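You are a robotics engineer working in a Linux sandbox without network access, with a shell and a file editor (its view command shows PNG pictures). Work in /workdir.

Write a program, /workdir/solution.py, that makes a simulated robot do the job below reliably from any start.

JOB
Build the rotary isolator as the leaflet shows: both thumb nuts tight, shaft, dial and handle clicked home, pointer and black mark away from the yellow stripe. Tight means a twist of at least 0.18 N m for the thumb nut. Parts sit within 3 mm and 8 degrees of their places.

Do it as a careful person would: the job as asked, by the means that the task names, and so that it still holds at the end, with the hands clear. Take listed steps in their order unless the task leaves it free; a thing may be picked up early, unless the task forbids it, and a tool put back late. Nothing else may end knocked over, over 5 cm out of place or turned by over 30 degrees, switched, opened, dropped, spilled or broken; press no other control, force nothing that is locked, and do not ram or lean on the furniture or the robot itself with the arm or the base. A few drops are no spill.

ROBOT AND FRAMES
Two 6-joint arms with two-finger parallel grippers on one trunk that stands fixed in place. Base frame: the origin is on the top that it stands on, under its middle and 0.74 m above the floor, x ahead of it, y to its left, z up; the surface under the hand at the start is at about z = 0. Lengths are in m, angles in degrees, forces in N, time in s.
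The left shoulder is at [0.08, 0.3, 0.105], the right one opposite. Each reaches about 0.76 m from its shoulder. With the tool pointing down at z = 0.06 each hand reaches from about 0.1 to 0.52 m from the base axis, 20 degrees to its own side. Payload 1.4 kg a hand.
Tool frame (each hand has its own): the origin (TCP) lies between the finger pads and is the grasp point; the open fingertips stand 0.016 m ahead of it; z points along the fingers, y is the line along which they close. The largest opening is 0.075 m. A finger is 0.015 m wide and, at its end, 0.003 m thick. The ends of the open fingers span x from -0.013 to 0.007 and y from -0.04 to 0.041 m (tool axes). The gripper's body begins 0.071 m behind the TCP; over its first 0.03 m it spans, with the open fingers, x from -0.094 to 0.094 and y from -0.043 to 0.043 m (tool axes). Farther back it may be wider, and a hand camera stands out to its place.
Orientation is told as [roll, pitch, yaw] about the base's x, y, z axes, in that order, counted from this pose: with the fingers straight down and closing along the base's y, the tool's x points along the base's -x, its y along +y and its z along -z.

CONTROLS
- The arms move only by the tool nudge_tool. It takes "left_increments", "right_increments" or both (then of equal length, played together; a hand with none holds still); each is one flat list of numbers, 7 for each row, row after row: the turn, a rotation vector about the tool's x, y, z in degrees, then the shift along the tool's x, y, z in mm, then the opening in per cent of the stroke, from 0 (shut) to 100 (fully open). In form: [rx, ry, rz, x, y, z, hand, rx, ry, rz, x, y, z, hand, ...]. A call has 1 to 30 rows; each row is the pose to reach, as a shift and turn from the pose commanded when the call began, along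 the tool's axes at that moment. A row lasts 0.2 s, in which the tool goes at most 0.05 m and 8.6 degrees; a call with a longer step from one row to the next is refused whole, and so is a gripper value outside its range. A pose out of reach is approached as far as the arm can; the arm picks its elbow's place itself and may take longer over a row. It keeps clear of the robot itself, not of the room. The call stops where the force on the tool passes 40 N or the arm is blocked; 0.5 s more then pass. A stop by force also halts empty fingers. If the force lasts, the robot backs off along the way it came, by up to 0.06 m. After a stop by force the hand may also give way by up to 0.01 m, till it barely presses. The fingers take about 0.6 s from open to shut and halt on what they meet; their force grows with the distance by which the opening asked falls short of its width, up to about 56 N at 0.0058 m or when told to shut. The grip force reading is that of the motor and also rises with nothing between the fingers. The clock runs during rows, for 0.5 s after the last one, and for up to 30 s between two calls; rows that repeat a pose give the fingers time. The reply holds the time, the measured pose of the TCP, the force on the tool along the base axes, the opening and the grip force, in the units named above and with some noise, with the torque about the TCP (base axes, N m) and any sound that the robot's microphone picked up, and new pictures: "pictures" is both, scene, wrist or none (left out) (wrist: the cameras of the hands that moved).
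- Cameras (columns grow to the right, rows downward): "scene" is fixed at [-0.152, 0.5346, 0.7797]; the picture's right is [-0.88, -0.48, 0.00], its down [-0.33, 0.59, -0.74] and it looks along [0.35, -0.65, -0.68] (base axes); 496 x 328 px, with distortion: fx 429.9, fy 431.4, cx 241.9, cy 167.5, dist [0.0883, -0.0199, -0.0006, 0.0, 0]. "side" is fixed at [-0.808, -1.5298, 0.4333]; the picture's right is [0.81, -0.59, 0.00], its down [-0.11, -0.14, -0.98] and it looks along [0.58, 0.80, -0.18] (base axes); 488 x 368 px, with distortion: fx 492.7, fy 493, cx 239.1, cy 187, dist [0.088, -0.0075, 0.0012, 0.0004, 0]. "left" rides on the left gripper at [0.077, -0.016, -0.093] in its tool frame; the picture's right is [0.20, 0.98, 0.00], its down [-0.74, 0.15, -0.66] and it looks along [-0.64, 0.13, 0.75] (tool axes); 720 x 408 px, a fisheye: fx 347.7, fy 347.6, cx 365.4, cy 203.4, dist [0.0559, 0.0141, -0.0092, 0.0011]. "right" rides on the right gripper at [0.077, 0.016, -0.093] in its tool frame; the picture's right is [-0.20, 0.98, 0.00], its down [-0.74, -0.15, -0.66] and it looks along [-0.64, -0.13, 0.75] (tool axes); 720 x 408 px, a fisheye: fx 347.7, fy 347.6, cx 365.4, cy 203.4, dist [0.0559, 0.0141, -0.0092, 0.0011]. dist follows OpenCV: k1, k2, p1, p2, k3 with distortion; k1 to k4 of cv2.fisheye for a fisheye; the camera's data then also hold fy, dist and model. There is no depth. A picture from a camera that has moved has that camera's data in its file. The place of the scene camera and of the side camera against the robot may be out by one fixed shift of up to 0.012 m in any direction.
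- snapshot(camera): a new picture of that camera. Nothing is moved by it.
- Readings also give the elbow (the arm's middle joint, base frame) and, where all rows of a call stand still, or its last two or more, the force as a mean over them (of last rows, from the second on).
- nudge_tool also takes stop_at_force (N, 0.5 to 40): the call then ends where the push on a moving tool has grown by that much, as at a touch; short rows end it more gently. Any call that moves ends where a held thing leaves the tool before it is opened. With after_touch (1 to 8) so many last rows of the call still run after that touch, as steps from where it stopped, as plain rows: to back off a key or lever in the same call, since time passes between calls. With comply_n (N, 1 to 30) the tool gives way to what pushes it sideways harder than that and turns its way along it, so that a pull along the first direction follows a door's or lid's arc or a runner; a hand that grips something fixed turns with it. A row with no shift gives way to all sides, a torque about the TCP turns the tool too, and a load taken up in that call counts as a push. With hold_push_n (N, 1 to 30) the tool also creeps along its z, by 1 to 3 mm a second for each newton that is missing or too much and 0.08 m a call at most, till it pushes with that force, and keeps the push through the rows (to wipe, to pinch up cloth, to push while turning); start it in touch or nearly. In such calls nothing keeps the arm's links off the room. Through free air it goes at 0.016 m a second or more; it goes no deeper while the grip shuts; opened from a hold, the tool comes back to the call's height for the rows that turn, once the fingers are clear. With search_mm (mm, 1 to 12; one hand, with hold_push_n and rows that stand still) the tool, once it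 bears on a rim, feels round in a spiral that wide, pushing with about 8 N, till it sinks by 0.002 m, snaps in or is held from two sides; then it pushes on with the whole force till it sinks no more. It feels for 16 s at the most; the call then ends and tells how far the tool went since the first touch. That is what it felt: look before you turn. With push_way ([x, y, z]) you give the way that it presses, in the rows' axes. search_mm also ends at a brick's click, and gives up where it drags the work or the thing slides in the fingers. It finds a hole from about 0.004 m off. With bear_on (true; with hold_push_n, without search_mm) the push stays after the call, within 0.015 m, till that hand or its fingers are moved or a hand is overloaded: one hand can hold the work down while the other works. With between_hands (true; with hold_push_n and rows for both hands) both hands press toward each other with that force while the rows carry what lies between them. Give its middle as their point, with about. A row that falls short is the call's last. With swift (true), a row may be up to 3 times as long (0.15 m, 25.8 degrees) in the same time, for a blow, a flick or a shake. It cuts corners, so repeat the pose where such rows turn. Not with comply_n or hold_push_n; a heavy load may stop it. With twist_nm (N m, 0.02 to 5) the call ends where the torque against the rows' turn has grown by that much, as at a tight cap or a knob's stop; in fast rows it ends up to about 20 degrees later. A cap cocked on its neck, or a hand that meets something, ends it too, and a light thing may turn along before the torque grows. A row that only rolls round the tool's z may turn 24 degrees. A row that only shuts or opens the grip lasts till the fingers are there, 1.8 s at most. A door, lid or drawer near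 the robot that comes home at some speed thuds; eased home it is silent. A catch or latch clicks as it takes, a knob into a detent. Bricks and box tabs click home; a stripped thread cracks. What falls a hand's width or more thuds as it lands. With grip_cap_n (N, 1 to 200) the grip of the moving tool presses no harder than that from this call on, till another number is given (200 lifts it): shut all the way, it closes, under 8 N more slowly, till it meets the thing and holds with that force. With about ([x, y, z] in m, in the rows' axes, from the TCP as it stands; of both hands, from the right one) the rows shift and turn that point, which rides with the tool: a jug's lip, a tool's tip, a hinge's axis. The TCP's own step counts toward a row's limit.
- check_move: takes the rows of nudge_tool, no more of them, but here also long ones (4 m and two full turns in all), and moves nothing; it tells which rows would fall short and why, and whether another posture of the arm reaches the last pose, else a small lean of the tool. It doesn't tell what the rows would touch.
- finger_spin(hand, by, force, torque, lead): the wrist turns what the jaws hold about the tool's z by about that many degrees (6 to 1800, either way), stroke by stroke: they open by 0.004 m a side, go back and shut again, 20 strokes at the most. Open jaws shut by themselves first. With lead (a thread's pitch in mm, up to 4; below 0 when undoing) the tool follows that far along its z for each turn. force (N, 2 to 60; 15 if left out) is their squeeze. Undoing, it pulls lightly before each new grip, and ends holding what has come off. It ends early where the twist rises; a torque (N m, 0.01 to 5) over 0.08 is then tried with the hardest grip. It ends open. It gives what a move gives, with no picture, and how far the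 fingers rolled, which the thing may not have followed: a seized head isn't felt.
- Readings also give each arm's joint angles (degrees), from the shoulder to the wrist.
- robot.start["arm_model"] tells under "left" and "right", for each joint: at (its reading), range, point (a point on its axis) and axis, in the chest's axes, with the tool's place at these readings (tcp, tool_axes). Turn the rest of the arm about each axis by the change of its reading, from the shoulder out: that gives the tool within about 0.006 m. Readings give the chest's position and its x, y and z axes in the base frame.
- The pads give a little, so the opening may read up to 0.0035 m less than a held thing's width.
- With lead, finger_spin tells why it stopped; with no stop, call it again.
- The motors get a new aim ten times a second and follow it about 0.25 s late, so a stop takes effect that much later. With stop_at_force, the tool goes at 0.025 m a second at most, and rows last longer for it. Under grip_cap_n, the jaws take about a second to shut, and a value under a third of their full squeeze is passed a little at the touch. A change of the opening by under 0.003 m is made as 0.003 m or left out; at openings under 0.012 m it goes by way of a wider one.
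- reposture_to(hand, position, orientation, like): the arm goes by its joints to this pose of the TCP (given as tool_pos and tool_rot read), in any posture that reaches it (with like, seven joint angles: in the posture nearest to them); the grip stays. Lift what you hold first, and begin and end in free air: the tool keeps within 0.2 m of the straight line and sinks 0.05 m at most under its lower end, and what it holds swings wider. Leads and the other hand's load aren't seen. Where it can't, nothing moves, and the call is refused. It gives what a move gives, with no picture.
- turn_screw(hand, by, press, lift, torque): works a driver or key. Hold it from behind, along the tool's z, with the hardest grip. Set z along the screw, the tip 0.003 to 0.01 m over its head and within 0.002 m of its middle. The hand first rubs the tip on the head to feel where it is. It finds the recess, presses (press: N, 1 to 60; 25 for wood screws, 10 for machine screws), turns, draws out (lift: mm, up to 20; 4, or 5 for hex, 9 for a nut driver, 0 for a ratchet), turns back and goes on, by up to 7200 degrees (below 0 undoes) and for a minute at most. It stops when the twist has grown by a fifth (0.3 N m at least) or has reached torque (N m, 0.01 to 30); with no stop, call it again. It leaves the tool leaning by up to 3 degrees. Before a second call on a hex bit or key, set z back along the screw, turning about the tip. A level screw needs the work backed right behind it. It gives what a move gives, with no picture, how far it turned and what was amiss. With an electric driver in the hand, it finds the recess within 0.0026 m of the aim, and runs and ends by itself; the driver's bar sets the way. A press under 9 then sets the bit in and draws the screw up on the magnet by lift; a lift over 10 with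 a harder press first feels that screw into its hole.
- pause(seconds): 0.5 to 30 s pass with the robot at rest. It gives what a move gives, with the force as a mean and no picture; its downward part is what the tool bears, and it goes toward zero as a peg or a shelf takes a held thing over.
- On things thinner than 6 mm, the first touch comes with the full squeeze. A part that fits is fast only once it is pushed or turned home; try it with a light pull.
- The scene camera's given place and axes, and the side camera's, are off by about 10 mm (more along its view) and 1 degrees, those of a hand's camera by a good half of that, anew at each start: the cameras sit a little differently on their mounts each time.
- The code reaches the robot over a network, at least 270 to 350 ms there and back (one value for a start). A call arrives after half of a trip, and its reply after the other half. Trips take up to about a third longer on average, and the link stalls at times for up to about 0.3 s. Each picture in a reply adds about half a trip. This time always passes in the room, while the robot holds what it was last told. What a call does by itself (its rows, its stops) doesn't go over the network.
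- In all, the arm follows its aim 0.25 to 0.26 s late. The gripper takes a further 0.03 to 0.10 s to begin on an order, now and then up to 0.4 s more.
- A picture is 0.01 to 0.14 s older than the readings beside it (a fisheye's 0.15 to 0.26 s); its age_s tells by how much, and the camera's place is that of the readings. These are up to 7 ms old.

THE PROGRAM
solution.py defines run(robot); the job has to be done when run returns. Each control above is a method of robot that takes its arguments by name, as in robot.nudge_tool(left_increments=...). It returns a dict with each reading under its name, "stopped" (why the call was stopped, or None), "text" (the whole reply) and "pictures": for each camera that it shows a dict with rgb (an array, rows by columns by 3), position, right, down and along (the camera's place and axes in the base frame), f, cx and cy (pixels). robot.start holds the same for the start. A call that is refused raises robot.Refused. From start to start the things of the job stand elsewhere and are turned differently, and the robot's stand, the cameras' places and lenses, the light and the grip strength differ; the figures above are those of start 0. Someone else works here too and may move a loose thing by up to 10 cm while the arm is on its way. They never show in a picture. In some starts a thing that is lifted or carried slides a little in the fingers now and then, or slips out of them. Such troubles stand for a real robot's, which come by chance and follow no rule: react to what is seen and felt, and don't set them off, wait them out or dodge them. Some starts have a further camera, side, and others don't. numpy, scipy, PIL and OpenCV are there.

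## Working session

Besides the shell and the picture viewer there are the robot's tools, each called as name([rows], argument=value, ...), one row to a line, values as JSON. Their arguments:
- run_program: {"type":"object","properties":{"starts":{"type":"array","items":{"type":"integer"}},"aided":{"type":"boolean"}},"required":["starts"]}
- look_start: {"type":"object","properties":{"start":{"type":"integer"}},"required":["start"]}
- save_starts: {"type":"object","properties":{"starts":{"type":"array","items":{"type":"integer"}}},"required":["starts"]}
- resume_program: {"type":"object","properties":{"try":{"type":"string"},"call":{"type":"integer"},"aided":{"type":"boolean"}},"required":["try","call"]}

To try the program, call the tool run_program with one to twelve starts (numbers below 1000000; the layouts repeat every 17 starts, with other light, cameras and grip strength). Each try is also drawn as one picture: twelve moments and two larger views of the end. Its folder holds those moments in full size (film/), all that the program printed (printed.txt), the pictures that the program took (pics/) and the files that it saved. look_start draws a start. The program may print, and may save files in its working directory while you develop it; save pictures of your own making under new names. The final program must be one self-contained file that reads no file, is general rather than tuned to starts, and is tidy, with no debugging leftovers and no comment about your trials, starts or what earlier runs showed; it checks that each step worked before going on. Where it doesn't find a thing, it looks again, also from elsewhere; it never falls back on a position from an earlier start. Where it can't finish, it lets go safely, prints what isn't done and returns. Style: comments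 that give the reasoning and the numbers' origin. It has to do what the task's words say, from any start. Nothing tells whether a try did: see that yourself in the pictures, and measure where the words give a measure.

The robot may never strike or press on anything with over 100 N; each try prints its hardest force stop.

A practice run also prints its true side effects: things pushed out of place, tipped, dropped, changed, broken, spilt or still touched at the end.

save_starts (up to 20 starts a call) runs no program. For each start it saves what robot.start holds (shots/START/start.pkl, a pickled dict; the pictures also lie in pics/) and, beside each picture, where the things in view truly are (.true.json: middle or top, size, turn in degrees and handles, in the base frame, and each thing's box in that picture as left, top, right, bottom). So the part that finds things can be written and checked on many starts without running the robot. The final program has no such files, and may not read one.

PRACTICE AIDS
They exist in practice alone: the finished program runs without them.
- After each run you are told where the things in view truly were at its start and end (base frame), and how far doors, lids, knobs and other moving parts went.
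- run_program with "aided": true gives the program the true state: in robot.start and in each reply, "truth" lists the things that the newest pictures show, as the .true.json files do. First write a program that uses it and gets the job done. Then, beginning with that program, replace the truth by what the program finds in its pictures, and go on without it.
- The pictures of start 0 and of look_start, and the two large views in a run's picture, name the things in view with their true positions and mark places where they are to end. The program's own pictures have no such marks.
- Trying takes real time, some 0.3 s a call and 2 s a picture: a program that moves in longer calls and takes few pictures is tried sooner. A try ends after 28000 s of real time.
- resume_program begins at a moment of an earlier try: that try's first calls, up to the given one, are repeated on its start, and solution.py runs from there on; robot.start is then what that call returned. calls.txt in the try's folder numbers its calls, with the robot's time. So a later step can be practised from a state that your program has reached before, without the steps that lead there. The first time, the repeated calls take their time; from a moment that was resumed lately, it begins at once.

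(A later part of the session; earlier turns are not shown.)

```bash
cd /workdir; cat dev/src/g_hands.py
```

```text
# --------------------------------------------------------------------------- picking and placing

PAD_POINTS = np.array([(x, 0, z) for x in np.linspace(-7, 6.5, 10) for z in np.linspace(-8, TIP_Z + 0.5, 25)])
SPARE = 16.0                                    # how much wider than a part the fingers come down
LET_GO = 4.5                                    # and how much wider they leave it


class Grip:
    """A way to hold a part: `held` is the tool's pose in the part's frame.  The camera's side of
    the hand faces `heading`, and the hand leans to that side by `lean`.  The pads cover the part
    from height `low` to `high`, with the middle of what they cover at `x`.  The hand comes to
    the pose `tool`; if that is `askew`, `aside` or `rolled`, the closing fingers set the part right.
    A part is set down from this grip as it `lands` against its upright pose."""

    def __init__(self, x, heading, lean, width, low, high, cost, askew=0, aside=0, rolled=0):
        turned = pose((np.pi, 0, 0)) @ pose((0, -lean * DEG, 0))
        pad = place(turned, PAD_POINTS)
        lift = low - pad[:, 2].min()
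        middle = pad[pad[:, 2] + lift < high, 0].mean()
        self.held = shift(x, yaw=heading * DEG) @ shift(-middle, 0, lift) @ turned
        self.tool = (shift(x, 0, low, (heading + askew) * DEG) @ pose((rolled * DEG, 0, 0))
                     @ shift(-middle, aside, lift - low) @ turned)
        self.width, self.low, self.rough = width, low, bool(askew or aside or rolled)
        self.opening, self.lands = min(width + SPARE, STROKE), pose()
        self.cost = cost + abs(lean) / 25 + abs(askew) / 20 + abs(aside) / 4 + abs(rolled) / 8
        self.key = (x, heading, lean, askew, aside, rolled)

    def narrow(self, shape):
        """Take the least opening that passes the part by 3.2 mm, with the lower fingertip at least
        2 mm over the table.  Returns whether there is one that leaves enough of the part to hold."""
        for self.opening in np.arange(STROKE, self.width + 6, -8.0)[::-1]:
            lift = max(2 - place(self.tool, hand_points(self.opening))[:, 2].min(), 0)
            tool = shift(z=lift) @ self.tool
            if hand_distance(place(invert(tool), shape.hull_points), self.opening).min() > 3.2:
                self.tool = tool
                return lift < 3
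        return False


def grips(headings, width, low, high, x=0.0, cost=0.0, leans=(0, 10, 20, 30, 45, -10, -20, -30), ways=((),)):
    return [Grip(x, heading, lean, width, low, high, cost, *way)
            for heading, lean, way in itertools.product(headings, leans, ways)]


# A deck is taken by an end block, since its floor is thin, and best with its length toward the
# camera.  The fingertips stay 3.5 mm or more over whatever the part rests on.  The steep leans
# are for parts that lie very near a shoulder or very far from it.
DECK_GRIPS = [g for s in (1, -1) for g in grips([90 + 90 * s], 56, 5, 16, 37 * s)
              + grips([90 - 90 * s], 56, 5, 16, 37 * s, cost=3)]
GRIPS = {
    "shaft": grips((0, 90, 180, 270), 7.6, 32, 94, leans=(0, 10, 20, 30, -10, -20)),
    "brown deck": DECK_GRIPS, "black deck": DECK_GRIPS, "grey deck": DECK_GRIPS,
    "end plate": grips((0, 180), 56, 3.5, 13) + [g for x in (-15, 15) for g in grips((0, 180), 56, 3.5, 13, x, 1.5)],
    "cam": grips((90, 270), 19, 3.5, 11) + grips((0, 180), 26, 3.5, 11, cost=0.5),
    "bridge": grips((90, 270), 36, 4.1, 9) + grips((90, 270), 36, 4.1, 9, leans=(25, 35, 40))
    + grips((0, 180), 9, 4.1, 9),
    "nut": grips(range(0, 360, 30), 25.2, 3.8, 13, leans=(0, 15, 30, 45, -15, -30)),
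    "dial": grips((0, 90, 180, 270), 56, 15.5, 24),
    "handle": grips((90, 270), 12, 15, 29) + grips((45, 90, 135, 225, 270, 315), 38, 3.5, 12, cost=2)
    + grips((0, 180), 38, 3.5, 12, cost=1),
}


@functools.cache
def rough_grips(kind):
    """Further grips that do for bringing a part out of a corner."""
    def ways(headings, width, low, high, xs=(0,), askew=(0,), aside=(0,), rolled=(0,)):
        more = list(itertools.product(askew, aside, rolled))
        return [g for x in xs for g in grips(headings, width, low, high, x, 2, (-35, -25, -12, 0, 25, 42), more)]

    if kind == "shaft":
        found = ways((0, 90, 180, 270), 7.6, 32, 94, askew=(-30, -15, 15, 30))
    elif kind == "cam":
        widths = {h: np.hypot(26 * np.cos(h * DEG), 19 * np.sin(h * DEG)) for h in range(0, 360, 20)}
        found = [g for h, width in widths.items() for g in ways([h], width, 3.5, 11, aside=(-14, 0, 14))]
    elif kind == "bridge":
        found = (ways((0, 180), 9, 3.3, 9, (-13, 0, 13), range(-60, 61, 15), rolled=(-15, 0, 15))
                 + ways((90, 270), 36, 3.6, 9))
    elif kind == "nut":
        found = ways(range(0, 360, 30), 25.2, 3.8, 13, aside=(-14, 0, 14))
    elif kind == "handle":
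        found = (ways(range(0, 360, 20), 38, 3.5, 12, aside=(-11, 0, 11))
                 + ways((90, 270), 12, 15, 29, askew=range(-45, 46, 15), rolled=(-15, 0, 15)))
    elif kind == "dial":
        found = ways((0, 90, 180, 270), 56, 14, 24, (-15, 0, 15), (-15, 0, 15))
    elif kind == "end plate":
        # The higher grips keep the fingertips over the base's plate, should a part lie beside it.
        found = ways((0, 180), 56, 3.5, 5, (-39, 39), (-15, 0, 15)) + ways((0, 180), 56, 9.2, 13, (-15, 0, 15))
    else:
        found = [g for low in (5, 9.5) for g in ways((0, 180), 56, low, 16, (-39, 39), (-15, 0, 15))]
    return [g for g in found if g.narrow(SHAPES[kind])]


def righting_grips(bridge):
    """Grips on the ends of a bridge that has rolled over or lies wrongly in its slot.  It is set
    down with at most 28 degrees of its roll left, from which it falls upright; or else as it is."""
    found = []
    for left, cost in ((np.clip(bridge.roll, -28 * DEG, 28 * DEG), 0), (bridge.roll, 6)):
        for grip in (copy.copy(g) for g in GRIPS["bridge"] if g.width > BRIDGE_SIDE):
            grip.tool = grip.held = invert(rolled(bridge.roll)) @ grip.tool
            grip.lands, grip.cost = rolled(left), grip.cost + cost
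            grip.opening = grip.width + 7 if bridge.parent else grip.opening
            found.append(grip)
    return found


# Grips across a part that lies on its side with its top toward +x, near its centre of mass:
# width, lowest and highest of the pads, and places along it.
ACROSS = {"shaft": (7.6, 2.5, 11, (-14, 6, 23)), "nut": (25.2, 6, 18, (1.5,)), "cam": (26, 3.5, 15, (0,))}


def grips_on_fallen(thing, raising):
    """Grips to stand a fallen part up, or else to lay it elsewhere.  For the first the hand leans
    to the part's top, and ends leaning the other way.  It would meet the table before a nut or a
    cam is upright, so these are let go at a slant of 35 degrees, from which they fall upright."""
    way, (width, low, high, places) = thing.pose[:3, 2], ACROSS[thing.kind]
    lands = lying = invert(shift(*thing.middle[:2], yaw=np.arctan2(way[1], way[0]))) @ thing.pose
    ways = list(itertools.product((0, 180), (-35, -25, -12, 0, 12, 25, 35, 45)))
    if raising and thing.kind == "shaft":
        ways, lands = [(0, 25), (0, 35), (0, 45)], pose()
    elif raising:
        ways, lands = [w for lean in (20, 28, 36) for w in ((0, lean), (180, -lean))], pose((0, -55 * DEG, 0)) @ lying
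        lands[:3, 3] = 0, 0, -place(lands, thing.shape.corners)[:, 2].min() + lands[2, 3]
    found = [Grip(x, heading, lean, width, low, high, 0) for x in places for heading, lean in ways]
    for grip in found:
        grip.tool = grip.held = invert(lying) @ grip.tool
        grip.lands, grip.rough, grip.opening = lands, True, width + 12.5
        grip.low = thing.shape.top - 15         # so that the hand comes from 37 mm away
    return found


class Handler(Mover):
    """Takes parts from the table and sets them down."""

    def descents(self, arm, tools, rise, opening, needed, ignore=(), load=None, upright=False):
        """Cost of coming from `rise` away onto each of the tool poses, along the fingers or else
        `upright`, with at least the `needed` gap to the things; infinite where that can't be done."""
        cost = np.zeros(len(tools))
        rise, opening = np.broadcast_arrays(rise, opening, cost)[:2]
        if len(tools) > LOT:
            return in_lots(lambda i: self.descents(arm, tools[i], rise[i], opening[i], needed, ignore, load, upright),
                           np.arange(len(tools)))
        q, back = arm.solve(tools)[0], rise[:, None] * (UP if upright else -tools[:, :3, 2])
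        for share in (0, 1, 0.15, 0.4, 0.7):
            for width in np.unique(opening[np.isfinite(cost)]):
                i = np.flatnonzero(np.isfinite(cost) & (opening == width))
                at = pose(at=share * back[i]) @ tools[i]
                there, reached = arm.solve(at, q[i])
                # Leave the joints some play, for a closer look will shift the pose a little.
                play = np.minimum(there - arm.low, arm.high - there).min(1) / DEG
                cost[i[~reached | (play < 1)]] = np.inf
                keep = np.isfinite(cost[i])
                if keep.any():
                    i, at, there, play = i[keep], at[keep], there[keep], play[keep]
                    room = self.room_gap(arm, there, width, load, parked=True)
                    near = self.things_gap(at, width, ignore, load) - needed
                    floor = place(at, BODY_POINTS)[..., 2].min(1) - 8
                    worst = np.minimum(np.minimum(room, near), floor)
                    cost[i] += np.where(worst < 0, np.inf, 0.6 / (1 + np.abs(worst) / 2) + 0.6 / play
                                        + 1 / (1 + (room / 6) ** 2))
        return cost

    @staticmethod
    def rise_for(thing, grip):
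        return thing.shape.top - grip.low + 22

    def grip_costs(self, arm, thing, places, choice):
        """Cost of each grip (columns) on the thing if it stood at each of the places (rows)."""
        tools = (places[:, None] @ np.array([g.tool for g in choice])).reshape(-1, 4, 4)
        rise, opening, own = np.tile([(self.rise_for(thing, g), g.opening, g.cost) for g in choice], (len(places), 1)).T
        needed = 0.0 if thing.parent is self.base else 3.0
        return (self.descents(arm, tools, rise, opening, needed, [thing]) + own).reshape(len(places), -1)

    def landing_costs(self, arm, thing, places, grip):
        """Cost of setting the thing down from this grip at each of the places."""
        tools, load = places @ grip.lands @ grip.held, (thing.shape, invert(grip.held))
        return self.descents(arm, tools, self.rise_for(thing, grip), grip.opening, 3.0, [thing], load) + grip.cost

    def best_grips(self, arm, thing, choice, added=0.0, count=1):
        """The cheapest grips on a thing where it lies, each with its cost.  A grip that has
        failed on this thing costs more, and so do those from the same side."""
        costs = self.grip_costs(arm, thing, thing.world[None], choice)[0] + added
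        costs += [sum(1.5 + 2 * (key == g.key) for side, key in thing.tried if (side, key[1]) == (arm.side, g.key[1]))
                  for g in choice]
        return [(costs[i], choice[i]) for i in np.argsort(costs)[:count] if costs[i] < np.inf]

    def travel(self, arm, goal, **options):
        """Go by a free route to a pose of the tool, and take a picture there."""
        self.rest(self.other(arm))
        q, reached = arm.approach(goal)
        corners = (self.route(arm, q, search=200) or self.route(arm, q, 7.0, 200)) if reached else None
        if corners is None:
            raise NoWay(f"the {arm.side} arm finds no free way")
        return self.follow_route(arm, corners, look=True, **options)

    def slide(self, arm, goal, step=8.0, **options):
        """Go straight to a pose of the tool, by `step` a row."""
        path = arm.line(goal, step)
        if path is None:
            raise Trouble(f"the {arm.side} arm is at the end of its reach")
        return self.step(arm, path, **options)

    def settle(self, arm, goal, points, within, tries=4):
        """Work off what friction leaves of a move, till these points of the tool's frame are
        sideways within so many millimetres of where they are at the goal."""
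        for attempt in range(tries + 1):
            off = norm((place(arm.tool, points) - place(goal, points)) * [1, 1, 0.4]).max()
            self.log("settle", None, None, off, untwist(invert(goal) @ arm.tool) * [1, 1, 1, 57, 57, 57])
            if off < within or attempt == tries or arm.bears:
                return off
            self.step(arm, arm.between(arm.q, arm.eased(arm.solve(goal, arm.q)[0]), pace=0.2), still=1)

    def lose(self, thing):
        """Note that a thing is not where it was thought to be."""
        for arm in self.arms:
            if arm.held is thing:
                arm.held = None
        thing.last, thing.parent, thing.pose = thing.world[:3, 3], None, None

    def confirm(self, arm, picture, thing):
        """Make sure of a loose thing in a picture from just above it."""
        self.refind(arm, picture, thing, (6, 6, 0), (0, 0, 10))
        if thing.kind == "bridge" and self.allow_for_roll(arm, picture, thing):
            raise Trouble("the bridge does not lie as it should")
        if thing not in self.fits:
            self.lose(thing)
            raise Trouble(f"the {thing.kind} is no longer where it was seen")

    def hover(self, arm, thing, grip):
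        """Bring the open fingers over a part and make sure of it, and of the way down to it."""
        if arm.opening > grip.opening + 3:
            self.step(arm, arm.q[None], still=2, opening=grip.opening)
        for _ in range(3):
            aimed = thing.world
            above = aimed @ grip.tool @ shift(z=-self.rise_for(thing, grip))
            self.confirm(arm, self.travel(arm, above, opening=grip.opening), thing)
            if self.grip_costs(arm, thing, thing.world[None], [grip])[0, 0] == np.inf:
                break
            change = untwist(invert(aimed) @ thing.world)
            if norm(change[:3]) < 8 and norm(change[3:]) < 8 * DEG:
                if self.allowed(arm, [arm.q, arm.solve(thing.world @ grip.tool, arm.q)[0]]):
                    return
                break
        raise Trouble(f"the {thing.kind} can't be taken from this side")

    def pick(self, arm, thing, grip):
        """Take a part, coming and going along the fingers; off the shaft or a stud it goes straight up."""
        rise, threaded = self.rise_for(thing, grip), thing.parent is self.base and thing.kind != "bridge"
        tips = np.array([[0, s * grip.width / 2, TIP_Z] for s in (1, -1)])

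        def goal(back=0.0):
            return thing.world @ grip.tool @ shift(z=-back)

        thing.tried.append((arm.side, grip.key))
        self.hover(arm, thing, grip)
        # Half way down the picture is sharper, and the fingers still stand over the part.
        self.slide(arm, goal(rise - 16), still=1)
        self.settle(arm, goal(rise - 16), tips, 1.5, tries=1)
        self.confirm(arm, self.look(arm), thing)
        self.slide(arm, goal(1.0), step=6.0, still=1)
        if self.settle(arm, goal(), tips, 0.7, tries=3) > 2.5:
            raise Trouble(f"the fingers don't get down round the {thing.kind}")
        self.step(arm, arm.q[None], still=5, opening=0.0)
        self.log("shut", None, None, arm.opening, arm.reply[f"{arm.side}_grip_force"])
        if not grip.width - 4.5 < arm.opening < grip.width + 2.5:
            self.step(arm, arm.q[None], still=4, opening=grip.opening)
            self.slide(arm, goal(rise))
            self.belief.loosen(thing, "pose", np.diag(spreads((4, 4, 0), (0, 0, 8)) ** 2))
            raise Trouble(f"the fingers did not close on the {thing.kind} as they should")
        if thing.parent is None:
            thing.taken_from = thing.world
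        # The closing fingers centre the part and turn it square to them.
        off = untwist(invert(arm.tool) @ thing.world @ grip.tool)
        self.put(thing, arm, twist(off * [1, 0, 1, 0, 1, 0]) @ invert(grip.held), (0.7, 0.4, 0.7), (0.7, 1.0, 1.5))
        if grip.rough:
            self.belief.loosen(thing, "pose", np.diag(spreads((3, 3, 1.5), (4, 4, 12)) ** 2))
        arm.held, arm.width, arm.grip, arm.tries, thing.grade = thing, arm.opening, grip, 0, 1.0
        away = (SHAFT_TOP + 12 - thing.world[2, 3]) * UP if threaded else -max(rise - 10, 26) * arm.tool[:3, 2]
        self.slide(arm, pose(at=away) @ arm.tool, step=4.0 if threaded else 8.0, look=True)
        self.check_load(arm)

    def check_load(self, arm, seen=True):
        """Make sure that a part is still in the fingers, and that the last picture showed it."""
        thing = arm.held
        if arm.opening < arm.width - 3:
            self.lose(thing)
            raise Trouble(f"the {thing.kind} slipped out of the fingers")
        self.log("held", None, None, untwist(thing.pose) * [1, 1, 1, 57.3, 57.3, 57.3])
        if seen and thing not in self.fits:
            raise Trouble(f"the {thing.kind} can't be made out in the fingers")

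    def let_go(self, arm, away, parent, at, mm, degrees):
        """Open a little, note where the part stays, and go straight away; returns a picture."""
        thing, arm.held = arm.held, None
        self.put(thing, parent, at, mm, degrees)
        thing.left_at = at
        self.step(arm, arm.q[None], still=3, opening=arm.width + 1.5 + LET_GO)
        return self.slide(arm, pose(at=away) @ arm.tool, look=True)

    def sink(self, arm, goal, step):
        """Lower a part straight to a pose of the tool, or till it bears on something.  Friction
        may leave the arm short with no force on it, and it is then aimed lower; it may also feign
        a touch, so the arm goes on after a stop, and with a higher limit if it got nowhere."""
        path, lower, limit = arm.line(goal, step), 0.0, 14
        if path is None:
            raise Trouble(f"the {arm.side} arm is at the end of its reach")
        while path is not None:
            before = arm.tool[2, 3]
            ran = arm.play(path, still=1, pressing=True, stop_at_force=limit)
            self.log("sink", None, None, arm.tool[:3, 3] - goal[:3, 3], arm.force, str(arm.reply["stopped"])[:20])
            self.check_load(arm, seen=False)
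            lower += 1.5 * ran
            limit += 5 * (not ran and before - arm.tool[2, 3] < 2)
            if arm.bears or arm.tool[2, 3] < goal[2, 3] + 1 or lower > 5 or limit > 25:
                return
            path = arm.solve(shift(z=-lower) @ goal, arm.q)[0][None] if ran else arm.line(goal, step)

    def set_down(self, arm, at):
        """Stand the held part on the table; by touch from higher up, if it can't be made out.
        If no way leads to the place, it goes back where it was taken."""
        thing = arm.held

        def goal(back):
            return at @ invert(thing.pose) @ shift(z=-back)

        try:
            self.travel(arm, goal(45 if thing.misses else 24))
            thing.tried = []
        except NoWay:
            at = thing.taken_from
            self.travel(arm, goal(24))
        self.check_load(arm, seen=False)
        if not thing.misses:
            self.slide(arm, goal(5), step=5.0, still=1)
            self.settle(arm, goal(5), place(thing.pose, thing.shape.corners), 1.5, tries=2)
        self.sink(arm, goal(-1), 1.5)
        lies = thing.kind in ACROSS and at[2, 2] < 0.5
        stands = shift(*(thing.world - at)[:2, 3]) @ at if lies else shift(*thing.world[:2, 3], yaw=yaw_of(thing.world))
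        away = -(thing.shape.top - max(arm.grip.low - 30, 0) + 20) * arm.tool[:3, 2]
        self.confirm(arm, self.let_go(arm, away, None, stands, (2, 2, 0.15), (0.1, 0.1, 3)), thing)

    def free_places(self, thing, count=500):
        """Poses on the bare table before the robot, with room for the fingers round the thing."""
        cells = CHART[self.table]
        reach = np.min([norm(cells - a.shoulder) for a in self.arms], axis=0)
        cells = cells[(reach < 480) & (reach > 170) & (norm(cells) > 160) & (cells[:, 0] > 90)]
        places = pose(np.outer(self.random.uniform(-np.pi, np.pi, count), UP), self.random.choice(cells, count))
        corners = place(places, thing.shape.ring)
        room = np.minimum(FIXTURES.distance(corners + UP).min(1),
                          -(corners[..., :2] @ self.fences[:, :2].T + self.fences[:, 2]).max((1, 2)))
        if self.leaflet is not None:
            room = np.minimum(room, LEAFLET.distance(place(invert(self.leaflet), corners + UP)).min(1))
        for other in self.found():
            if other is not thing:
                room = np.minimum(room, self.part_gap(invert(other.world) @ places, thing.shape, other.shape))
        return places[room >= min(22, room.max())]

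    def move_over(self, thing, taker, wanted, raising=True):
        """Bring a part to a place where the taker gets it by one of the `wanted` grips (with
        their costs), or failing that nearer to the base.  A fallen part is stood up on the way;
        if that can't be done from where it lies, it is first laid where it can."""
        places = self.free_places(thing)
        after = 50 + norm(places[:, :3, 3] - self.base.world[:3, 3]) / 10
        after = np.minimum(after, (self.grip_costs(taker, thing, places, list(wanted)) + list(wanted.values())).min(1))
        after += norm(places[:, :3, 3] - thing.world[:3, 3]) / 400
        places, after = places[np.argsort(after)], np.sort(after)

        def ways_to_take(choice, count):
            return [(cost, arm, g) for arm in self.arms for cost, g in self.best_grips(arm, thing, choice, count=count)]

        fallen = thing.kind in ACROSS and thing.parent is None and thing.toppled
        if isinstance(thing.parent, Arm):
            low = place(invert(thing.pose), PAD_POINTS)[:, 2].min()
            # A part that has swivelled in the fingers may have to be set down on an edge.
            options = []
            for tip in (0, 8, -8, 16, -16):
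                grip = Grip(0, 0, 0, thing.parent.width + 1.5, low, low + 99, 0)
                grip.held = invert(thing.pose)
                grip.lands = thing.parent.grip.lands @ pose(tip * DEG * thing.pose[1, :3])
                grip.lands[2, 3] -= place(grip.lands, thing.shape.corners)[:, 2].min()
                options.append((abs(tip), thing.parent, grip))
        elif thing.kind == "bridge" and (thing.toppled or thing.parent):
            options = ways_to_take(righting_grips(thing), 40)
        elif fallen:
            options = ways_to_take(grips_on_fallen(thing, raising), 40)
        else:
            options = ways_to_take(GRIPS[thing.kind], 5)
            if min((o[0] for o in options), default=np.inf) > 6:
                options += ways_to_take(rough_grips(thing.kind), 5)
        best = (np.inf,)
        for cost, arm, grip in sorted(options, key=lambda o: o[0]):
            if cost + after[0] < best[0]:
                total = cost + after + self.landing_costs(arm, thing, places, grip)
                if total.min() < best[0]:
                    best = total.min(), arm, grip, places[total.argmin()]
        if best[0] == np.inf and fallen and raising:
            width, low, high, along_it = ACROSS[thing.kind]
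            return self.move_over(thing, taker, {Grip(along_it[-1], 0, 35, width, low, high, 0): 0.0}, raising=False)
        if best[0] == np.inf:
            raise Trouble(f"no hand can get at the {thing.kind}")
        _, arm, grip, at = best
        self.log("move", None, None, thing.kind, arm.side, grip.key, best[0], at[:2, 3], yaw_of(at) / DEG)
        if arm.held is not thing:
            self.pick(arm, thing, grip)
        self.set_down(arm, at @ grip.lands)
```

```bash
cd /workdir; cat dev/src/h_job.py dev/src/j_run.py
```

```text
# --------------------------------------------------------------------------- the job

# Heights on the base, as close pictures of the built-in parts give them.
SHAFT_FOOT, STACK_FOOT, PLATE_TOP, DIAL_FOOT, SHAFT_TOP = 9.5, 15.0, 69.0, 69.5, 104.0
SNAP_PARTS = ("shaft", "dial", "handle")
PITCH, THREAD_START = 1.0, 7.0                  # an M6 nut slides on till it is 7 mm over the plate


class Step:
    """One part to fit: its seat on the base, and the heights of its foot, falling, at which it
    meets something that it has to pass over or go into."""

    def __init__(self, kind, x, y, z, entries):
        self.kind, self.seat, self.entries = kind, shift(x, y, z), [e - z for e in entries]
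        self.thing = None                       # the part, once it is built in
        self.failed = []                        # headings of the grips with which it did not go in


def leaflet_steps():
    steps = [Step("shaft", 0, 0, SHAFT_FOOT, [BLOCK_TOP])]
    for level, colour in enumerate(("brown", "black", "grey")):
        z = STACK_FOOT + level * DECK_HEIGHT
        steps += [Step(f"{colour} deck", 0, 0, z, [SHAFT_TOP, STUD_TOP]),
                  Step("cam", 0, 0, z + DECK_FLOOR, [SHAFT_TOP]),
                  Step("bridge", 0, SLOT_Y - 0.5, z + DECK_FLOOR, [])]
    return steps + [Step("end plate", 0, 0, STACK_FOOT + 3 * DECK_HEIGHT, [SHAFT_TOP, STUD_TOP]),
                    *[Step("nut", x, 0, PLATE_TOP + THREAD_START, [STUD_TOP]) for x in (-STUD_X, STUD_X)],
                    Step("dial", 0, 0, DIAL_FOOT, [SHAFT_TOP]),
                    Step("handle", 0, 0, DIAL_FOOT + 24, [SHAFT_TOP])]


class Builder(Handler):
    """Fetches the parts and fits them onto the base."""

    def __init__(self, robot):
        super().__init__(robot)
        self.steps = leaflet_steps()

    def rise_over(self, step):
        """Height over its seat from which a part comes straight down."""
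        top = STUD_TOP if step.kind in ("shaft", "bridge", "nut") else SHAFT_TOP
        return top + 12 - step.seat[2, 3]

    def fitting_costs(self, step, tools, widths, needed):
        """Cost of fitting the part with the tool at each of these poses in its frame, and the
        seat for each: the cheapest of the turns at which the part is the same.  A part that snaps
        needs room to be pressed; a bridge drops the last bit if the fingers stand on its rim."""
        above = 1.5 if step.kind == "bridge" else -2.0 * (step.kind in SNAP_PARTS)
        period = PERIOD.get(step.kind, 2 * np.pi)
        seats = step.seat @ pose(np.outer(np.arange(0, 2 * np.pi - 0.01, period), UP))
        goals = (self.base.world @ shift(z=above) @ seats[:, None] @ tools).reshape(-1, 4, 4)
        openings = np.tile(np.asarray(widths) + LET_GO, len(seats))
        costs = self.descents(self.fitter, goals, self.rise_over(step), openings, needed,
                              self.unbuilt(step.kind), upright=True)
        costs = costs.reshape(len(seats), -1)
        return costs.min(0), seats[costs.argmin(0)]

    @property
    def fitter(self):
        return min(self.arms, key=lambda arm: norm(arm.shoulder - self.base.middle))

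    def wanted_grips(self, step):
        """The grips with which the part can be fitted, with their costs."""
        choice = [g for g in GRIPS[step.kind] if g.key[2] < 45]         # a steeper hand skids under load
        for needed in (0.8, -0.7):
            costs = self.fitting_costs(step, np.array([g.tool for g in choice]), [g.width for g in choice], needed)[0]
            if np.isfinite(costs).any():
                return {g: c + 2 * step.failed.count(g.key[1]) for g, c in zip(choice, costs) if c < np.inf}
        raise Trouble(f"the hand can't bring the {step.kind} to its place")

    def unbuilt(self, kind):
        return [t for t in self.found() if t.kind == kind and all(t is not step.thing for step in self.steps)]

    def loose_part(self, kind):
        """A part of this kind that is not built in yet; it is searched for if need be.  One in a
        hand or lying wrongly on the base comes first."""
        self.insist_on(kind, lambda: self.unbuilt(kind))
        return min(self.unbuilt(kind), key=lambda t: (t.parent is None, norm(t.middle - self.base.middle)))

    def take_stock(self):
        """Look for loose things that are no longer where they were: they may now be in the way."""
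        self.drop_doubtful()
        for thing in self.missing():
            if thing.pose is None and not thing.sought:
                thing.sought = True
                self.look_for(lambda: thing.pose is not None, thing.last)
        self.insist_on("base", lambda: self.base.pose is not None)

    def fetch(self, step):
        """Get the part into the fitting hand in such a way that it can be fitted; returns the seat.
        After three tries with one hold, the part is set down and taken anew."""
        arm = self.fitter
        for _ in range(6):
            thing, wanted = self.loose_part(step.kind), self.wanted_grips(step)
            takable = thing.parent is None or thing.parent is self.base and thing.kind != "bridge"
            if thing.parent is arm:
                cost, seat = self.fitting_costs(step, invert(thing.pose)[None], [arm.width + 1.5], -0.7)
                arm.tries += 1
                if cost[0] < np.inf and thing.misses < 3 and arm.tries <= 3:
                    return seat[0]
                step.failed += [arm.grip.key[1]] * (arm.tries > 1)
            elif takable and not thing.toppled and len(thing.tried) < 3:
                best = self.best_grips(arm, thing, list(wanted), list(wanted.values()))
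                self.log("fetch", None, None, step.kind, *[(g.key, round(c, 1)) for c, g in best])
                if best:
                    self.pick(arm, thing, best[0][1])
                    continue
            self.move_over(thing, arm, wanted)
        raise Trouble(f"no fit grip on the {step.kind} was got")

    def over(self, arm, seat, height):
        """Pose of the tool with its part this high over the seat."""
        return self.base.world @ shift(z=height) @ seat @ invert(arm.held.pose)

    def offset(self, thing, seat):
        """How far a part is from its seat, as a twist."""
        return untwist(invert(self.base.world @ seat) @ thing.world)

    def sees_base(self, arm, picture):
        built_on = any(t.parent is self.base for t in self.fits)
        return built_on or self.refind(arm, picture, self.base, (4, 4, 0), (0, 0, 4))

    def find_base(self, arm, picture):
        if not self.sees_base(arm, picture):
            raise Trouble("the base can't be made out")

    def bring_over(self, arm, step, seat):
        """Carry the part over its seat, making sure of it and of the base.  A wide part hides
        the base, so that is first looked at from beside, best on the camera's side of the hand."""
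        rise, side = self.rise_over(step), np.sign(arm.mount[1, 3])
        for aside in (-55, 80, -90) if "deck" in step.kind or step.kind == "end plate" else (0, -45, 45):
            goal = self.over(arm, seat, rise) @ shift(y=aside * side)
            q, reached = arm.approach(goal)
            if reached and self.gap(arm, q[None])[0] > 3:
                picture = self.travel(arm, goal)
                self.check_load(arm)
                if self.sees_base(arm, picture):
                    return self.slide(arm, self.over(arm, seat, rise), step=15.0, still=1)
        raise Trouble("the base can't be made out")

    def close_in(self, arm, seat, height):
        """Come down to this height over the seat and look.  The last corrections are made on the
        way down, so that the joints that carry the descent keep to one side of their friction.
        A bridge has only 2.5 mm to pass the cam, so it comes down farther out."""
        thing = arm.held
        foot = place(thing.pose, thing.shape.corners[thing.shape.corners[:, 2] == 0])
        wide = shift(y=-2.5 * (thing.kind == "bridge")) @ seat
        self.slide(arm, self.over(arm, wide, height + 7), step=8.0, still=1)
        self.settle(arm, self.over(arm, wide, height + 5), foot, 1.0, tries=1)
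        self.look(arm)
        self.check_load(arm)
        for above in (3.5, 2, 1, 0.3, 0):
            off = self.settle(arm, self.over(arm, wide if above > 3 else seat, height + above), foot, 0.5, tries=1)
            if off < 0.6 and above < 3 or arm.bears:
                break

    def feel_in(self, arm, force=4.0, reach=3.0):
        """Let the robot feel round for the way in; it then pushes on as far as the part goes."""
        lower = arm.chain(arm.solve(shift(z=-10) @ arm.tool, arm.q)[0])[0]
        way = (invert(arm.read) @ lower)[:3, 3]
        arm.play(arm.q[None], still=1, hold_push_n=force, search_mm=reach, push_way=(way / norm(way)).round(4).tolist())
        self.log("feel", None, None, arm.force, arm.reply["text"])

    def look_again(self, arm):
        """Measure where the part has got to; its push may have moved the loose base."""
        self.belief.loosen(self.base, "pose", np.diag(spreads((1, 1, 0), (0, 0, 1)) ** 2))
        self.look(arm)
        self.check_load(arm, seen=False)

    def lower(self, arm, step, seat):
        """Thread the part over or into what it meets, down to its seat."""
        def height():
            self.log("at", None, None, self.offset(arm.held, seat) * [1, 1, 1, 57.3, 57.3, 57.3])
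            # What the links have given under a load since the last picture isn't in the readings.
            return self.offset(arm.held, seat)[2] + GIVE * max(arm.force[2] - arm.force_looked[2], 0)

        for entry in step.entries:
            if height() > entry + 1:
                self.close_in(arm, seat, entry + 1.5)
                self.sink(arm, self.over(arm, seat, max(entry - 4.5, -0.5)), 1.3)
            if height() > entry - 2.2:
                self.feel_in(arm)
                self.look_again(arm)
            if height() > entry - 1.7:
                raise Trouble(f"the {step.kind} does not go on")
        if height() > 7:
            self.sink(arm, self.over(arm, seat, 4), 3.0)
        self.sink(arm, self.over(arm, seat, 0), 1.3)
        if height() > (4 if step.kind == "nut" else 9):
            raise Trouble(f"the {step.kind} sticks on its way down")

    def slot_in(self, arm, seat):
        """Put a bridge into its slot, whose 3 mm rim is too low for that search.  A picture tells
        whether it has passed the rim, on which the fingertips may then stand; if not, places
        round about are tried.  A leaning hand skids inward when it bears, so outer ones come first."""
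        for x, y in ((0, -0.2), (0, -1.1), (0, 0.7), (0.8, -0.2), (-0.8, -0.2), (0, -2.0)):
            aim = shift(x, y) @ seat
            self.close_in(arm, aim, RIM + 1.5)
            self.sink(arm, self.over(arm, aim, -0.7), 1.3)
            self.look_again(arm)
            off = self.offset(arm.held, seat)
            self.log("slot", None, None, off * [1, 1, 1, 57.3, 57.3, 57.3], arm.force)
            tips = off[2] + place(invert(arm.held.pose), PAD_POINTS)[:, 2].min()
            if off[2] < 1.3 or (off[2] < 2.1 or tips < RIM + 1.2) and norm(off[:2]) < 1:
                return
        raise Trouble("the bridge does not go into its slot")

    def press_home(self, arm):
        """Press harder and harder till the part snaps in, which takes 13 to 23 N.  The arm gives
        about 1 mm for 3 N, and more where it is stretched out; only then is it aimed past 15 mm."""
        start = arm.tool
        for depth in (4, 7, 9, 11, 13, 15, 17, 19, 21):
            ran = arm.play(arm.solve(shift(z=-depth) @ start, arm.q)[0][None], still=1, pressing=True)
            self.log("press", None, None, depth, arm.tool[:3, 3] - start[:3, 3], arm.force, arm.reply["text"])
            if "snap" in arm.heard or not ran or arm.force[2] > (32 if depth < 15 else 21):
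                break
        arm.play(arm.q[None], still=1)
        if "snap" not in arm.heard:
            raise Trouble(f"the {arm.held.kind} does not click home")

    def fit(self, arm, step, seat):
        thing = arm.held
        self.bring_over(arm, step, seat)
        arm.heard = ""
        if step.kind == "bridge":
            self.slot_in(arm, seat)
        else:
            self.lower(arm, step, seat)
        if step.kind in SNAP_PARTS:
            self.press_home(arm)
        # A part that is down but seems to be beside its seat has taken the loose base along.
        aside = max(norm(self.offset(thing, seat)[:2]) - 1, 0)
        self.belief.loosen(self.base, "pose", np.diag(spreads((aside, aside, 0), (0, 0, 0.6 * aside)) ** 2))
        clear = self.over(arm, seat, self.rise_over(step))
        step.thing = thing
        self.let_go(arm, 22 * UP, self.base, seat, (0.6, 0.6, 1.0), (1, 1, 2))
        self.slide(arm, clear, step=12.0)

    def in_seat(self, thing):
        off = self.offset(thing, thing.left_at)
        if thing.kind == "nut":                 # it may have turned and gone on down
            off[2:] = max(off[2], 0), 0, 0, 0
        return norm(off[:3]) < 2.8 and norm(off[3:]) < 7 * DEG

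    def inspect(self, arm, step):
        """See that a part has stayed in its seat.  One that seems not to have is measured afresh
        from elsewhere, and if that agrees it counts as loose again.  One that has clicked is home."""
        thing, picture, traces, doubted = step.thing, self.look(arm), [], False
        for _ in range(3):
            if picture is None:
                break
            if not self.refind(arm, picture, thing, 3, 8):
                fit, telling = self.measure(arm, picture, thing)
                traces += [fit.grade] * telling if fit else []
            elif self.in_seat(thing) or doubted:
                break
            else:
                doubted = True
                self.belief.loosen(thing, "pose", np.diag(spreads(3, 3) ** 2))
                self.belief.loosen(self.base, "pose", np.diag(spreads((2, 2, 0), (0, 0, 2)) ** 2))
            picture, _ = self.view(arm, thing.middle[None], np.ones(1), farthest=300)
        if thing.kind == "bridge" and picture is not None:
            self.allow_for_roll(arm, picture, thing)
        self.log("fitted", None, None, thing in self.fits, self.offset(thing, thing.left_at) * [1, 1, 1, 57.3, 57.3, 57.3], traces, doubted)
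        if thing.kind in SNAP_PARTS:
            if not self.in_seat(thing):
                self.put(thing, self.base, thing.left_at, 0.6, 1)
            return
        if thing not in self.fits and traces and max(traces) < 0.36:
            self.lose(thing)
        elif not thing.roll and self.in_seat(thing):
            return
        step.thing = None
        raise Trouble(f"the {thing.kind} is not in its seat")


# --------------------------------------------------------------------------- the run

class Job(Tightener):
    """Takes the leaflet's steps in order and tries a step anew after a mishap."""

    ATTEMPTS = 16

    def retreat(self, arm):
        """Let go of whatever is fixed, and rise straight till the hand and its load are clear.
        A mishap at the loose base may have shifted that."""
        if self.base.pose is not None and norm(arm.tool[:3, 3] - self.base.middle) < 130:
            self.belief.loosen(self.base, "pose", np.diag(spreads((2.5, 2.5, 0), (0, 0, 2)) ** 2))
        if arm.held is None and arm.command == 0:
            arm.play(arm.q[None], still=3, opening=arm.opening + 10)
        if arm.held is not None and arm.opening < arm.width - 3:
            self.lose(arm.held)
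        tools = pose(at=np.outer(np.arange(0, 140, 10), UP)) @ arm.tool
        gaps = self.things_gap(tools, arm.opening, (), arm.held and (arm.held.shape, arm.held.pose))
        for tool in tools[np.argmax(gaps >= min(8, gaps.max())):0:-1]:
            path = arm.line(tool, 6.0)
            if path is not None and self.room_gap(arm, path, arm.opening).min() > -3:
                arm.play(path, still=1)
                break

    def persist(self, name, action):
        """Do something; after a mishap, get clear and try it anew.  A picture that shows too
        little can make a fit break down with a ValueError, which counts as one."""
        for attempt in range(self.ATTEMPTS):
            try:
                self.log("STEP", None, None, name, attempt)
                for arm in self.arms if attempt else []:
                    self.retreat(arm)
                return action()
            except (Trouble, self.robot.Refused, ValueError) as trouble:
                print(f"{name}: {trouble}"[:160])
                self.log("TROUBLE", None, None, str(trouble))
        raise Trouble(f"{self.ATTEMPTS} tries at the {name} failed")

    def carry_out(self, step):
        """Take a step of the leaflet, or what is left of it.  A nut that has gone 3 mm down its
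        thread can't have left its stud, and must not be pulled at."""
        self.take_stock()
        if step.thing is None:
            self.fit(self.fitter, step, self.fetch(step))
        if step.kind != "nut" or step.thing.pose[2, 3] > step.seat[2, 3] - 3:
            self.inspect(self.fitter, step)
        if step.kind == "nut":
            self.tighten(self.fitter, step.thing)

    def wind_up(self):
        """Put down whatever is still held, and take the hands away."""
        for arm in self.arms:
            try:
                self.retreat(arm)
                if arm.held is not None:
                    self.move_over(arm.held, arm, {GRIPS[arm.held.kind][0]: 0.0})
                self.rest(arm)
            except Exception as trouble:
                print(f"The {arm.side} hand is not put away: {trouble}")


def run(robot):
    job = Job(robot)
    to_do = list(job.steps)
    try:
        job.persist("survey", job.explore)
        while to_do:
            job.persist(to_do[0].kind, lambda: job.carry_out(to_do[0]))
            to_do.pop(0)
    except Exception as trouble:                # whatever went wrong, the hands still have to let go
        print(f"Stopped, because {trouble}. Not done: {', '.join(step.kind for step in to_do)}.")
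    job.wind_up()
    if not to_do:
        print("The isolator is built.")
```

```bash
cd /workdir; cat dev/src/i_nuts.py; cat dev/t78.py; cat dev/fk.sh; ls runs/051_start133; ls runs/051_start133/film; cat runs/051_start133/printed.txt | tail -40
```

```text
# --------------------------------------------------------------------------- thumb nuts

SPIN_GRIP = Grip(0, 0, 0, 25.2, 7, 13, 0)
SPIN_OPENING = 38.0
# The twist rises by about 0.01 N m a degree once a nut is down.  0.18 is asked for, and the
# fingers slip at about 0.43, so the last twist aims between the two.
SNUG_NM, TIGHT_NM = 0.14, 0.27


class Tightener(Builder):
    """Runs the thumb nuts down.  The robot's own finger_spin goes by the readings, and as the
    last joint's axis lies 43 mm beside the fingers, these then truly stray by some 4 mm in a
    quarter turn.  So the strokes are made here, with the arm's errors taken out."""

    base_stood = None

    def spin_poses(self, nut, yaws, lower=0.0):
        yaws = np.atleast_1d(yaws)
        at = pose(np.outer(yaws, UP), nut.pose[:3, 3] - np.outer(lower + 0 * yaws, UP))
        return self.base.world @ at @ SPIN_GRIP.held

    def free_stroke(self, arm, nut):
        """First and last turn of a clockwise stroke in which the fingers' wedges pass the shaft,
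        even with the nut right down.  In more than 115 degrees the hand strays so far from the
        stud that it drags the loose base along."""
        yaws = -np.arange(0, 720, 5) * DEG
        tools = self.spin_poses(nut, yaws, nut.pose[2, 3] - PLATE_TOP)
        free = np.isfinite(self.descents(arm, tools, THREAD_START + 5, SPIN_OPENING, 1.2, [nut], upright=True))
        free[1:] &= norm(np.diff(arm.solve(tools)[0], axis=0)) < 20 * DEG
        runs = [list(run) for ok, run in itertools.groupby(range(len(yaws)), free.__getitem__) if ok]
        run = max(runs, key=len, default=[])
        if len(run) < 10:
            raise Trouble("the hand has no room to turn the nut")
        spare = max(len(run) - 23, 2) // 2
        return yaws[run[spare]], yaws[run[-1 - spare]]

    def turned_since(self, arm, yaw):
        """How far the hand has turned clockwise from this turn; a stroke is under 270 degrees."""
        now = yaw_of(invert(self.base.world) @ arm.tool @ invert(SPIN_GRIP.held))
        return wrap(yaw - now - np.pi * 0.75) + np.pi * 0.75

    def come_round(self, arm, nut, yaw):
        """Bring the open fingers down round the nut, correcting just before their tips pass its top."""
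        tips = np.array([[0, s * SPIN_OPENING / 2, TIP_Z] for s in (1, -1)])
        self.find_base(arm, self.travel(arm, self.spin_poses(nut, yaw, -30)[0], opening=SPIN_OPENING))
        self.slide(arm, self.spin_poses(nut, yaw, -13)[0], still=1)
        self.settle(arm, self.spin_poses(nut, yaw, -11)[0], tips, 1.2, tries=2)
        self.slide(arm, self.spin_poses(nut, yaw)[0], step=3.0, still=1, stop_at_force=14)

    def pull(self, nut):
        """Friction in the thread drags the loose base round.  This is the shift of the nut, up to
        3 mm a stroke, that swings the base back to how it stood and draws it some way home."""
        now, home = self.base.world, self.base_stood
        pull = ((home - now)[:3, :3] @ nut.pose[:3, 3] + 0.3 * (home - now)[:3, 3]) * [1, 1, 0]
        return pull * min(1, 3 / (norm(pull) + 1e-9))

    def stroke(self, arm, nut, first, last, step, press, twist_nm):
        """Grip the nut and turn it, bearing down by `press` millimetres (3 N each) so that the
        thread takes and the loose base keeps still.  Returns whether the twist was reached."""
        start = self.spin_poses(nut, first)[0]
        off = norm((start - arm.tool)[:3, 3])
        if off > 12 or off > 4 and self.settle(arm, start, np.zeros((1, 3)), 2.5, tries=2) > 3.5:
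            raise Trouble("the fingers are not round the nut")
        self.step(arm, arm.between(arm.q, arm.solve(start, arm.q)[0]), still=1, pressing=True, opening=0.0)
        if abs(arm.opening - SPIN_GRIP.width + 0.7) > 2.6:
            raise Trouble("the fingers did not close on the nut")
        yaws = np.linspace(first, last, int((first - last) / step) + 2)[1:]
        tools = self.spin_poses(nut, yaws, press + (first - yaws) * PITCH / (2 * np.pi))
        path = arm.solve(pose(at=np.outer((first - yaws) / (first - last), self.pull(nut))) @ tools)[0]
        ran = arm.play(path, still=1, pressing=True, swift=True, twist_nm=twist_nm)
        turned = self.turned_since(arm, first)
        self.log("stroke", None, None, turned / DEG, step / DEG, arm.opening, arm.force, np.array(arm.reply[arm.side + "_moment"]), str(arm.reply["stopped"])[28:50])
        height = max(nut.pose[2, 3] - turned * PITCH / (2 * np.pi), PLATE_TOP)
        at = shift(*nut.pose[:2, 3], height, yaw_of(nut.pose) - turned)
        self.put(nut, self.base, at, (0.1, 0.1, 0.4), (0.3, 0.3, 8))
        if not ran and "torque" not in arm.reply["stopped"]:
            raise Trouble(f"the {arm.side} arm was stopped: {arm.reply['stopped']}")
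        return not ran

    def swing_back(self, arm, nut, first):
        """Open, go back to a stroke's first turn, and see where the base has been pushed to."""
        turned = self.turned_since(arm, first)
        yaws = np.linspace(first - turned, first, int(abs(turned) / (19 * DEG)) + 2)[1:]
        self.belief.loosen(self.base, "pose", np.diag(spreads((1.5, 1.5, 0), (0, 0, 1.5)) ** 2))
        path = np.vstack([arm.q, arm.q, arm.solve(self.spin_poses(nut, yaws))[0]])
        self.find_base(arm, self.step(arm, path, look=True, opening=SPIN_OPENING, at_row=1, swift=True))
        self.log("back", None, None, nut in self.fits, nut.pose[:3, 3], untwist(invert(self.spin_poses(nut, first)[0]) @ arm.tool)[:3],
                 self.base.pose[:2, 3], yaw_of(self.base.pose) / DEG)

    def tighten(self, arm, nut):
        """Run a nut down, swiftly but for its last turn, and then twist it tight slowly."""
        first, last = self.free_stroke(arm, nut)
        self.log("free", None, None, first / DEG, (first - last) / DEG)
        self.come_round(arm, nut, first)
        self.base_stood = self.base.world if self.base_stood is None else self.base_stood
        snug = False
        for _ in range(int(1.5 * THREAD_START / PITCH * 2 * np.pi / (first - last)) + 3):
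            near = nut.pose[2, 3] < PLATE_TOP + 1.2 * PITCH
            if not snug:
                snug = self.stroke(arm, nut, first, last, (10 if near else 21) * DEG, 3, SNUG_NM)
            elif self.stroke(arm, nut, first, max(last, first - 60 * DEG), 2.5 * DEG, 5, TIGHT_NM):
                break
            else:
                snug = False
            self.swing_back(arm, nut, first)
        else:
            raise Trouble("the nut does not get tight")
        self.step(arm, arm.q[None], still=2, opening=SPIN_OPENING)
        self.belief.loosen(nut, "pose", np.diag(spreads((0, 0, 1), 0) ** 2))
        self.slide(arm, shift(z=30) @ arm.tool, look=True)
        self.log("tight", None, None, nut in self.fits, nut.pose[:3, 3])
        if nut.pose[2, 3] > PLATE_TOP + 2.5:
            raise Trouble("the nut is tight before it is down")
        self.put(nut, self.base, shift(*nut.pose[:2, 3], PLATE_TOP, yaw_of(nut.pose)), 0.2, (0.3, 0.3, 5))
import sys, time, rec, fake
from sol import *
np.set_printoptions(precision=2, suppress=True, linewidth=170)
for path in sys.argv[1:]:
    job, R = fake.fake('/workdir/runs/' + path + '/ck_e.pkl'); rec.OUT[0] = open('/tmp/x.txt', 'w')
    thing = next(t for t in job.things if t.kind == 'nut'); arm = job.arms[0]
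    for t in job.things:
        if t is not thing and t is not job.base: t.pose = None
    d = job.fences[:, :2] @ [321, -642] + job.fences[:, 2]
    print(path, np.c_[job.fences, d][np.argsort(-d)[:4]].tolist().__repr__()[:0], np.c_[job.fences, d][np.argsort(-d)[:4]].ravel())
    for y in (-600, -620, -642, -660, -680):
        job.put_on_table(thing, shift(321, y), 1, 1)
        print('  ', y, [(round(c, 1), g.key[:3]) for c, g in job.best_grips(arm, thing, GRIPS['nut'], count=2)], [(round(c, 1), g.key) for c, g in job.best_grips(arm, thing, rough_grips('nut'), count=1)])
#!/bin/bash
cd /workdir/dev; bash build.sh; export OMP_NUM_THREADS=1 OPENBLAS_NUM_THREADS=1
for r in ${@:-028_start30 028_start31 028_start32 028_start33 028_start34 028_start35 028_start36 027_start20 028_start38 028_start39 028_start40 028_start46 027_start24 027_start25 027_start26 027_start27 027_start28}; do echo $r/ck_e.pkl; done | timeout 570 xargs -P2 -n1 python fake.py 2>&1 | grep -vE '^    |^Traceback' | sed -E 's/(brown|black|grey |bridg|end p|handl|shaft|cam|nut|dial)://g; s#/ck_e.pkl##' | cut -c1-200 | uniq | head -40
calls.txt
film
film.png
pics
printed.txt
solution.py
00_0s.png
01_44s.png
02_90s.png
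03_119s.png
04_184s.png
05_260s.png
06_362s.png
07_501s.png
08_699s.png
09_820s.png
10_958s.png
11_1082s.png
nut: the nut is no longer where it was seen
nut: no hand can get at the nut
nut: no hand can get at the nut
nut: no hand can get at the nut
nut: no hand can get at the nut
nut: no hand can get at the nut
nut: no hand can get at the nut
nut: no hand can get at the nut
nut: no hand can get at the nut
nut: no hand can get at the nut
nut: no hand can get at the nut
nut: no hand can get at the nut
nut: no hand can get at the nut
nut: no hand can get at the nut
nut: no hand can get at the nut
nut: no hand can get at the nut
Stopped, because 16 tries at the nut failed. Not done: nut, dial, handle.
```

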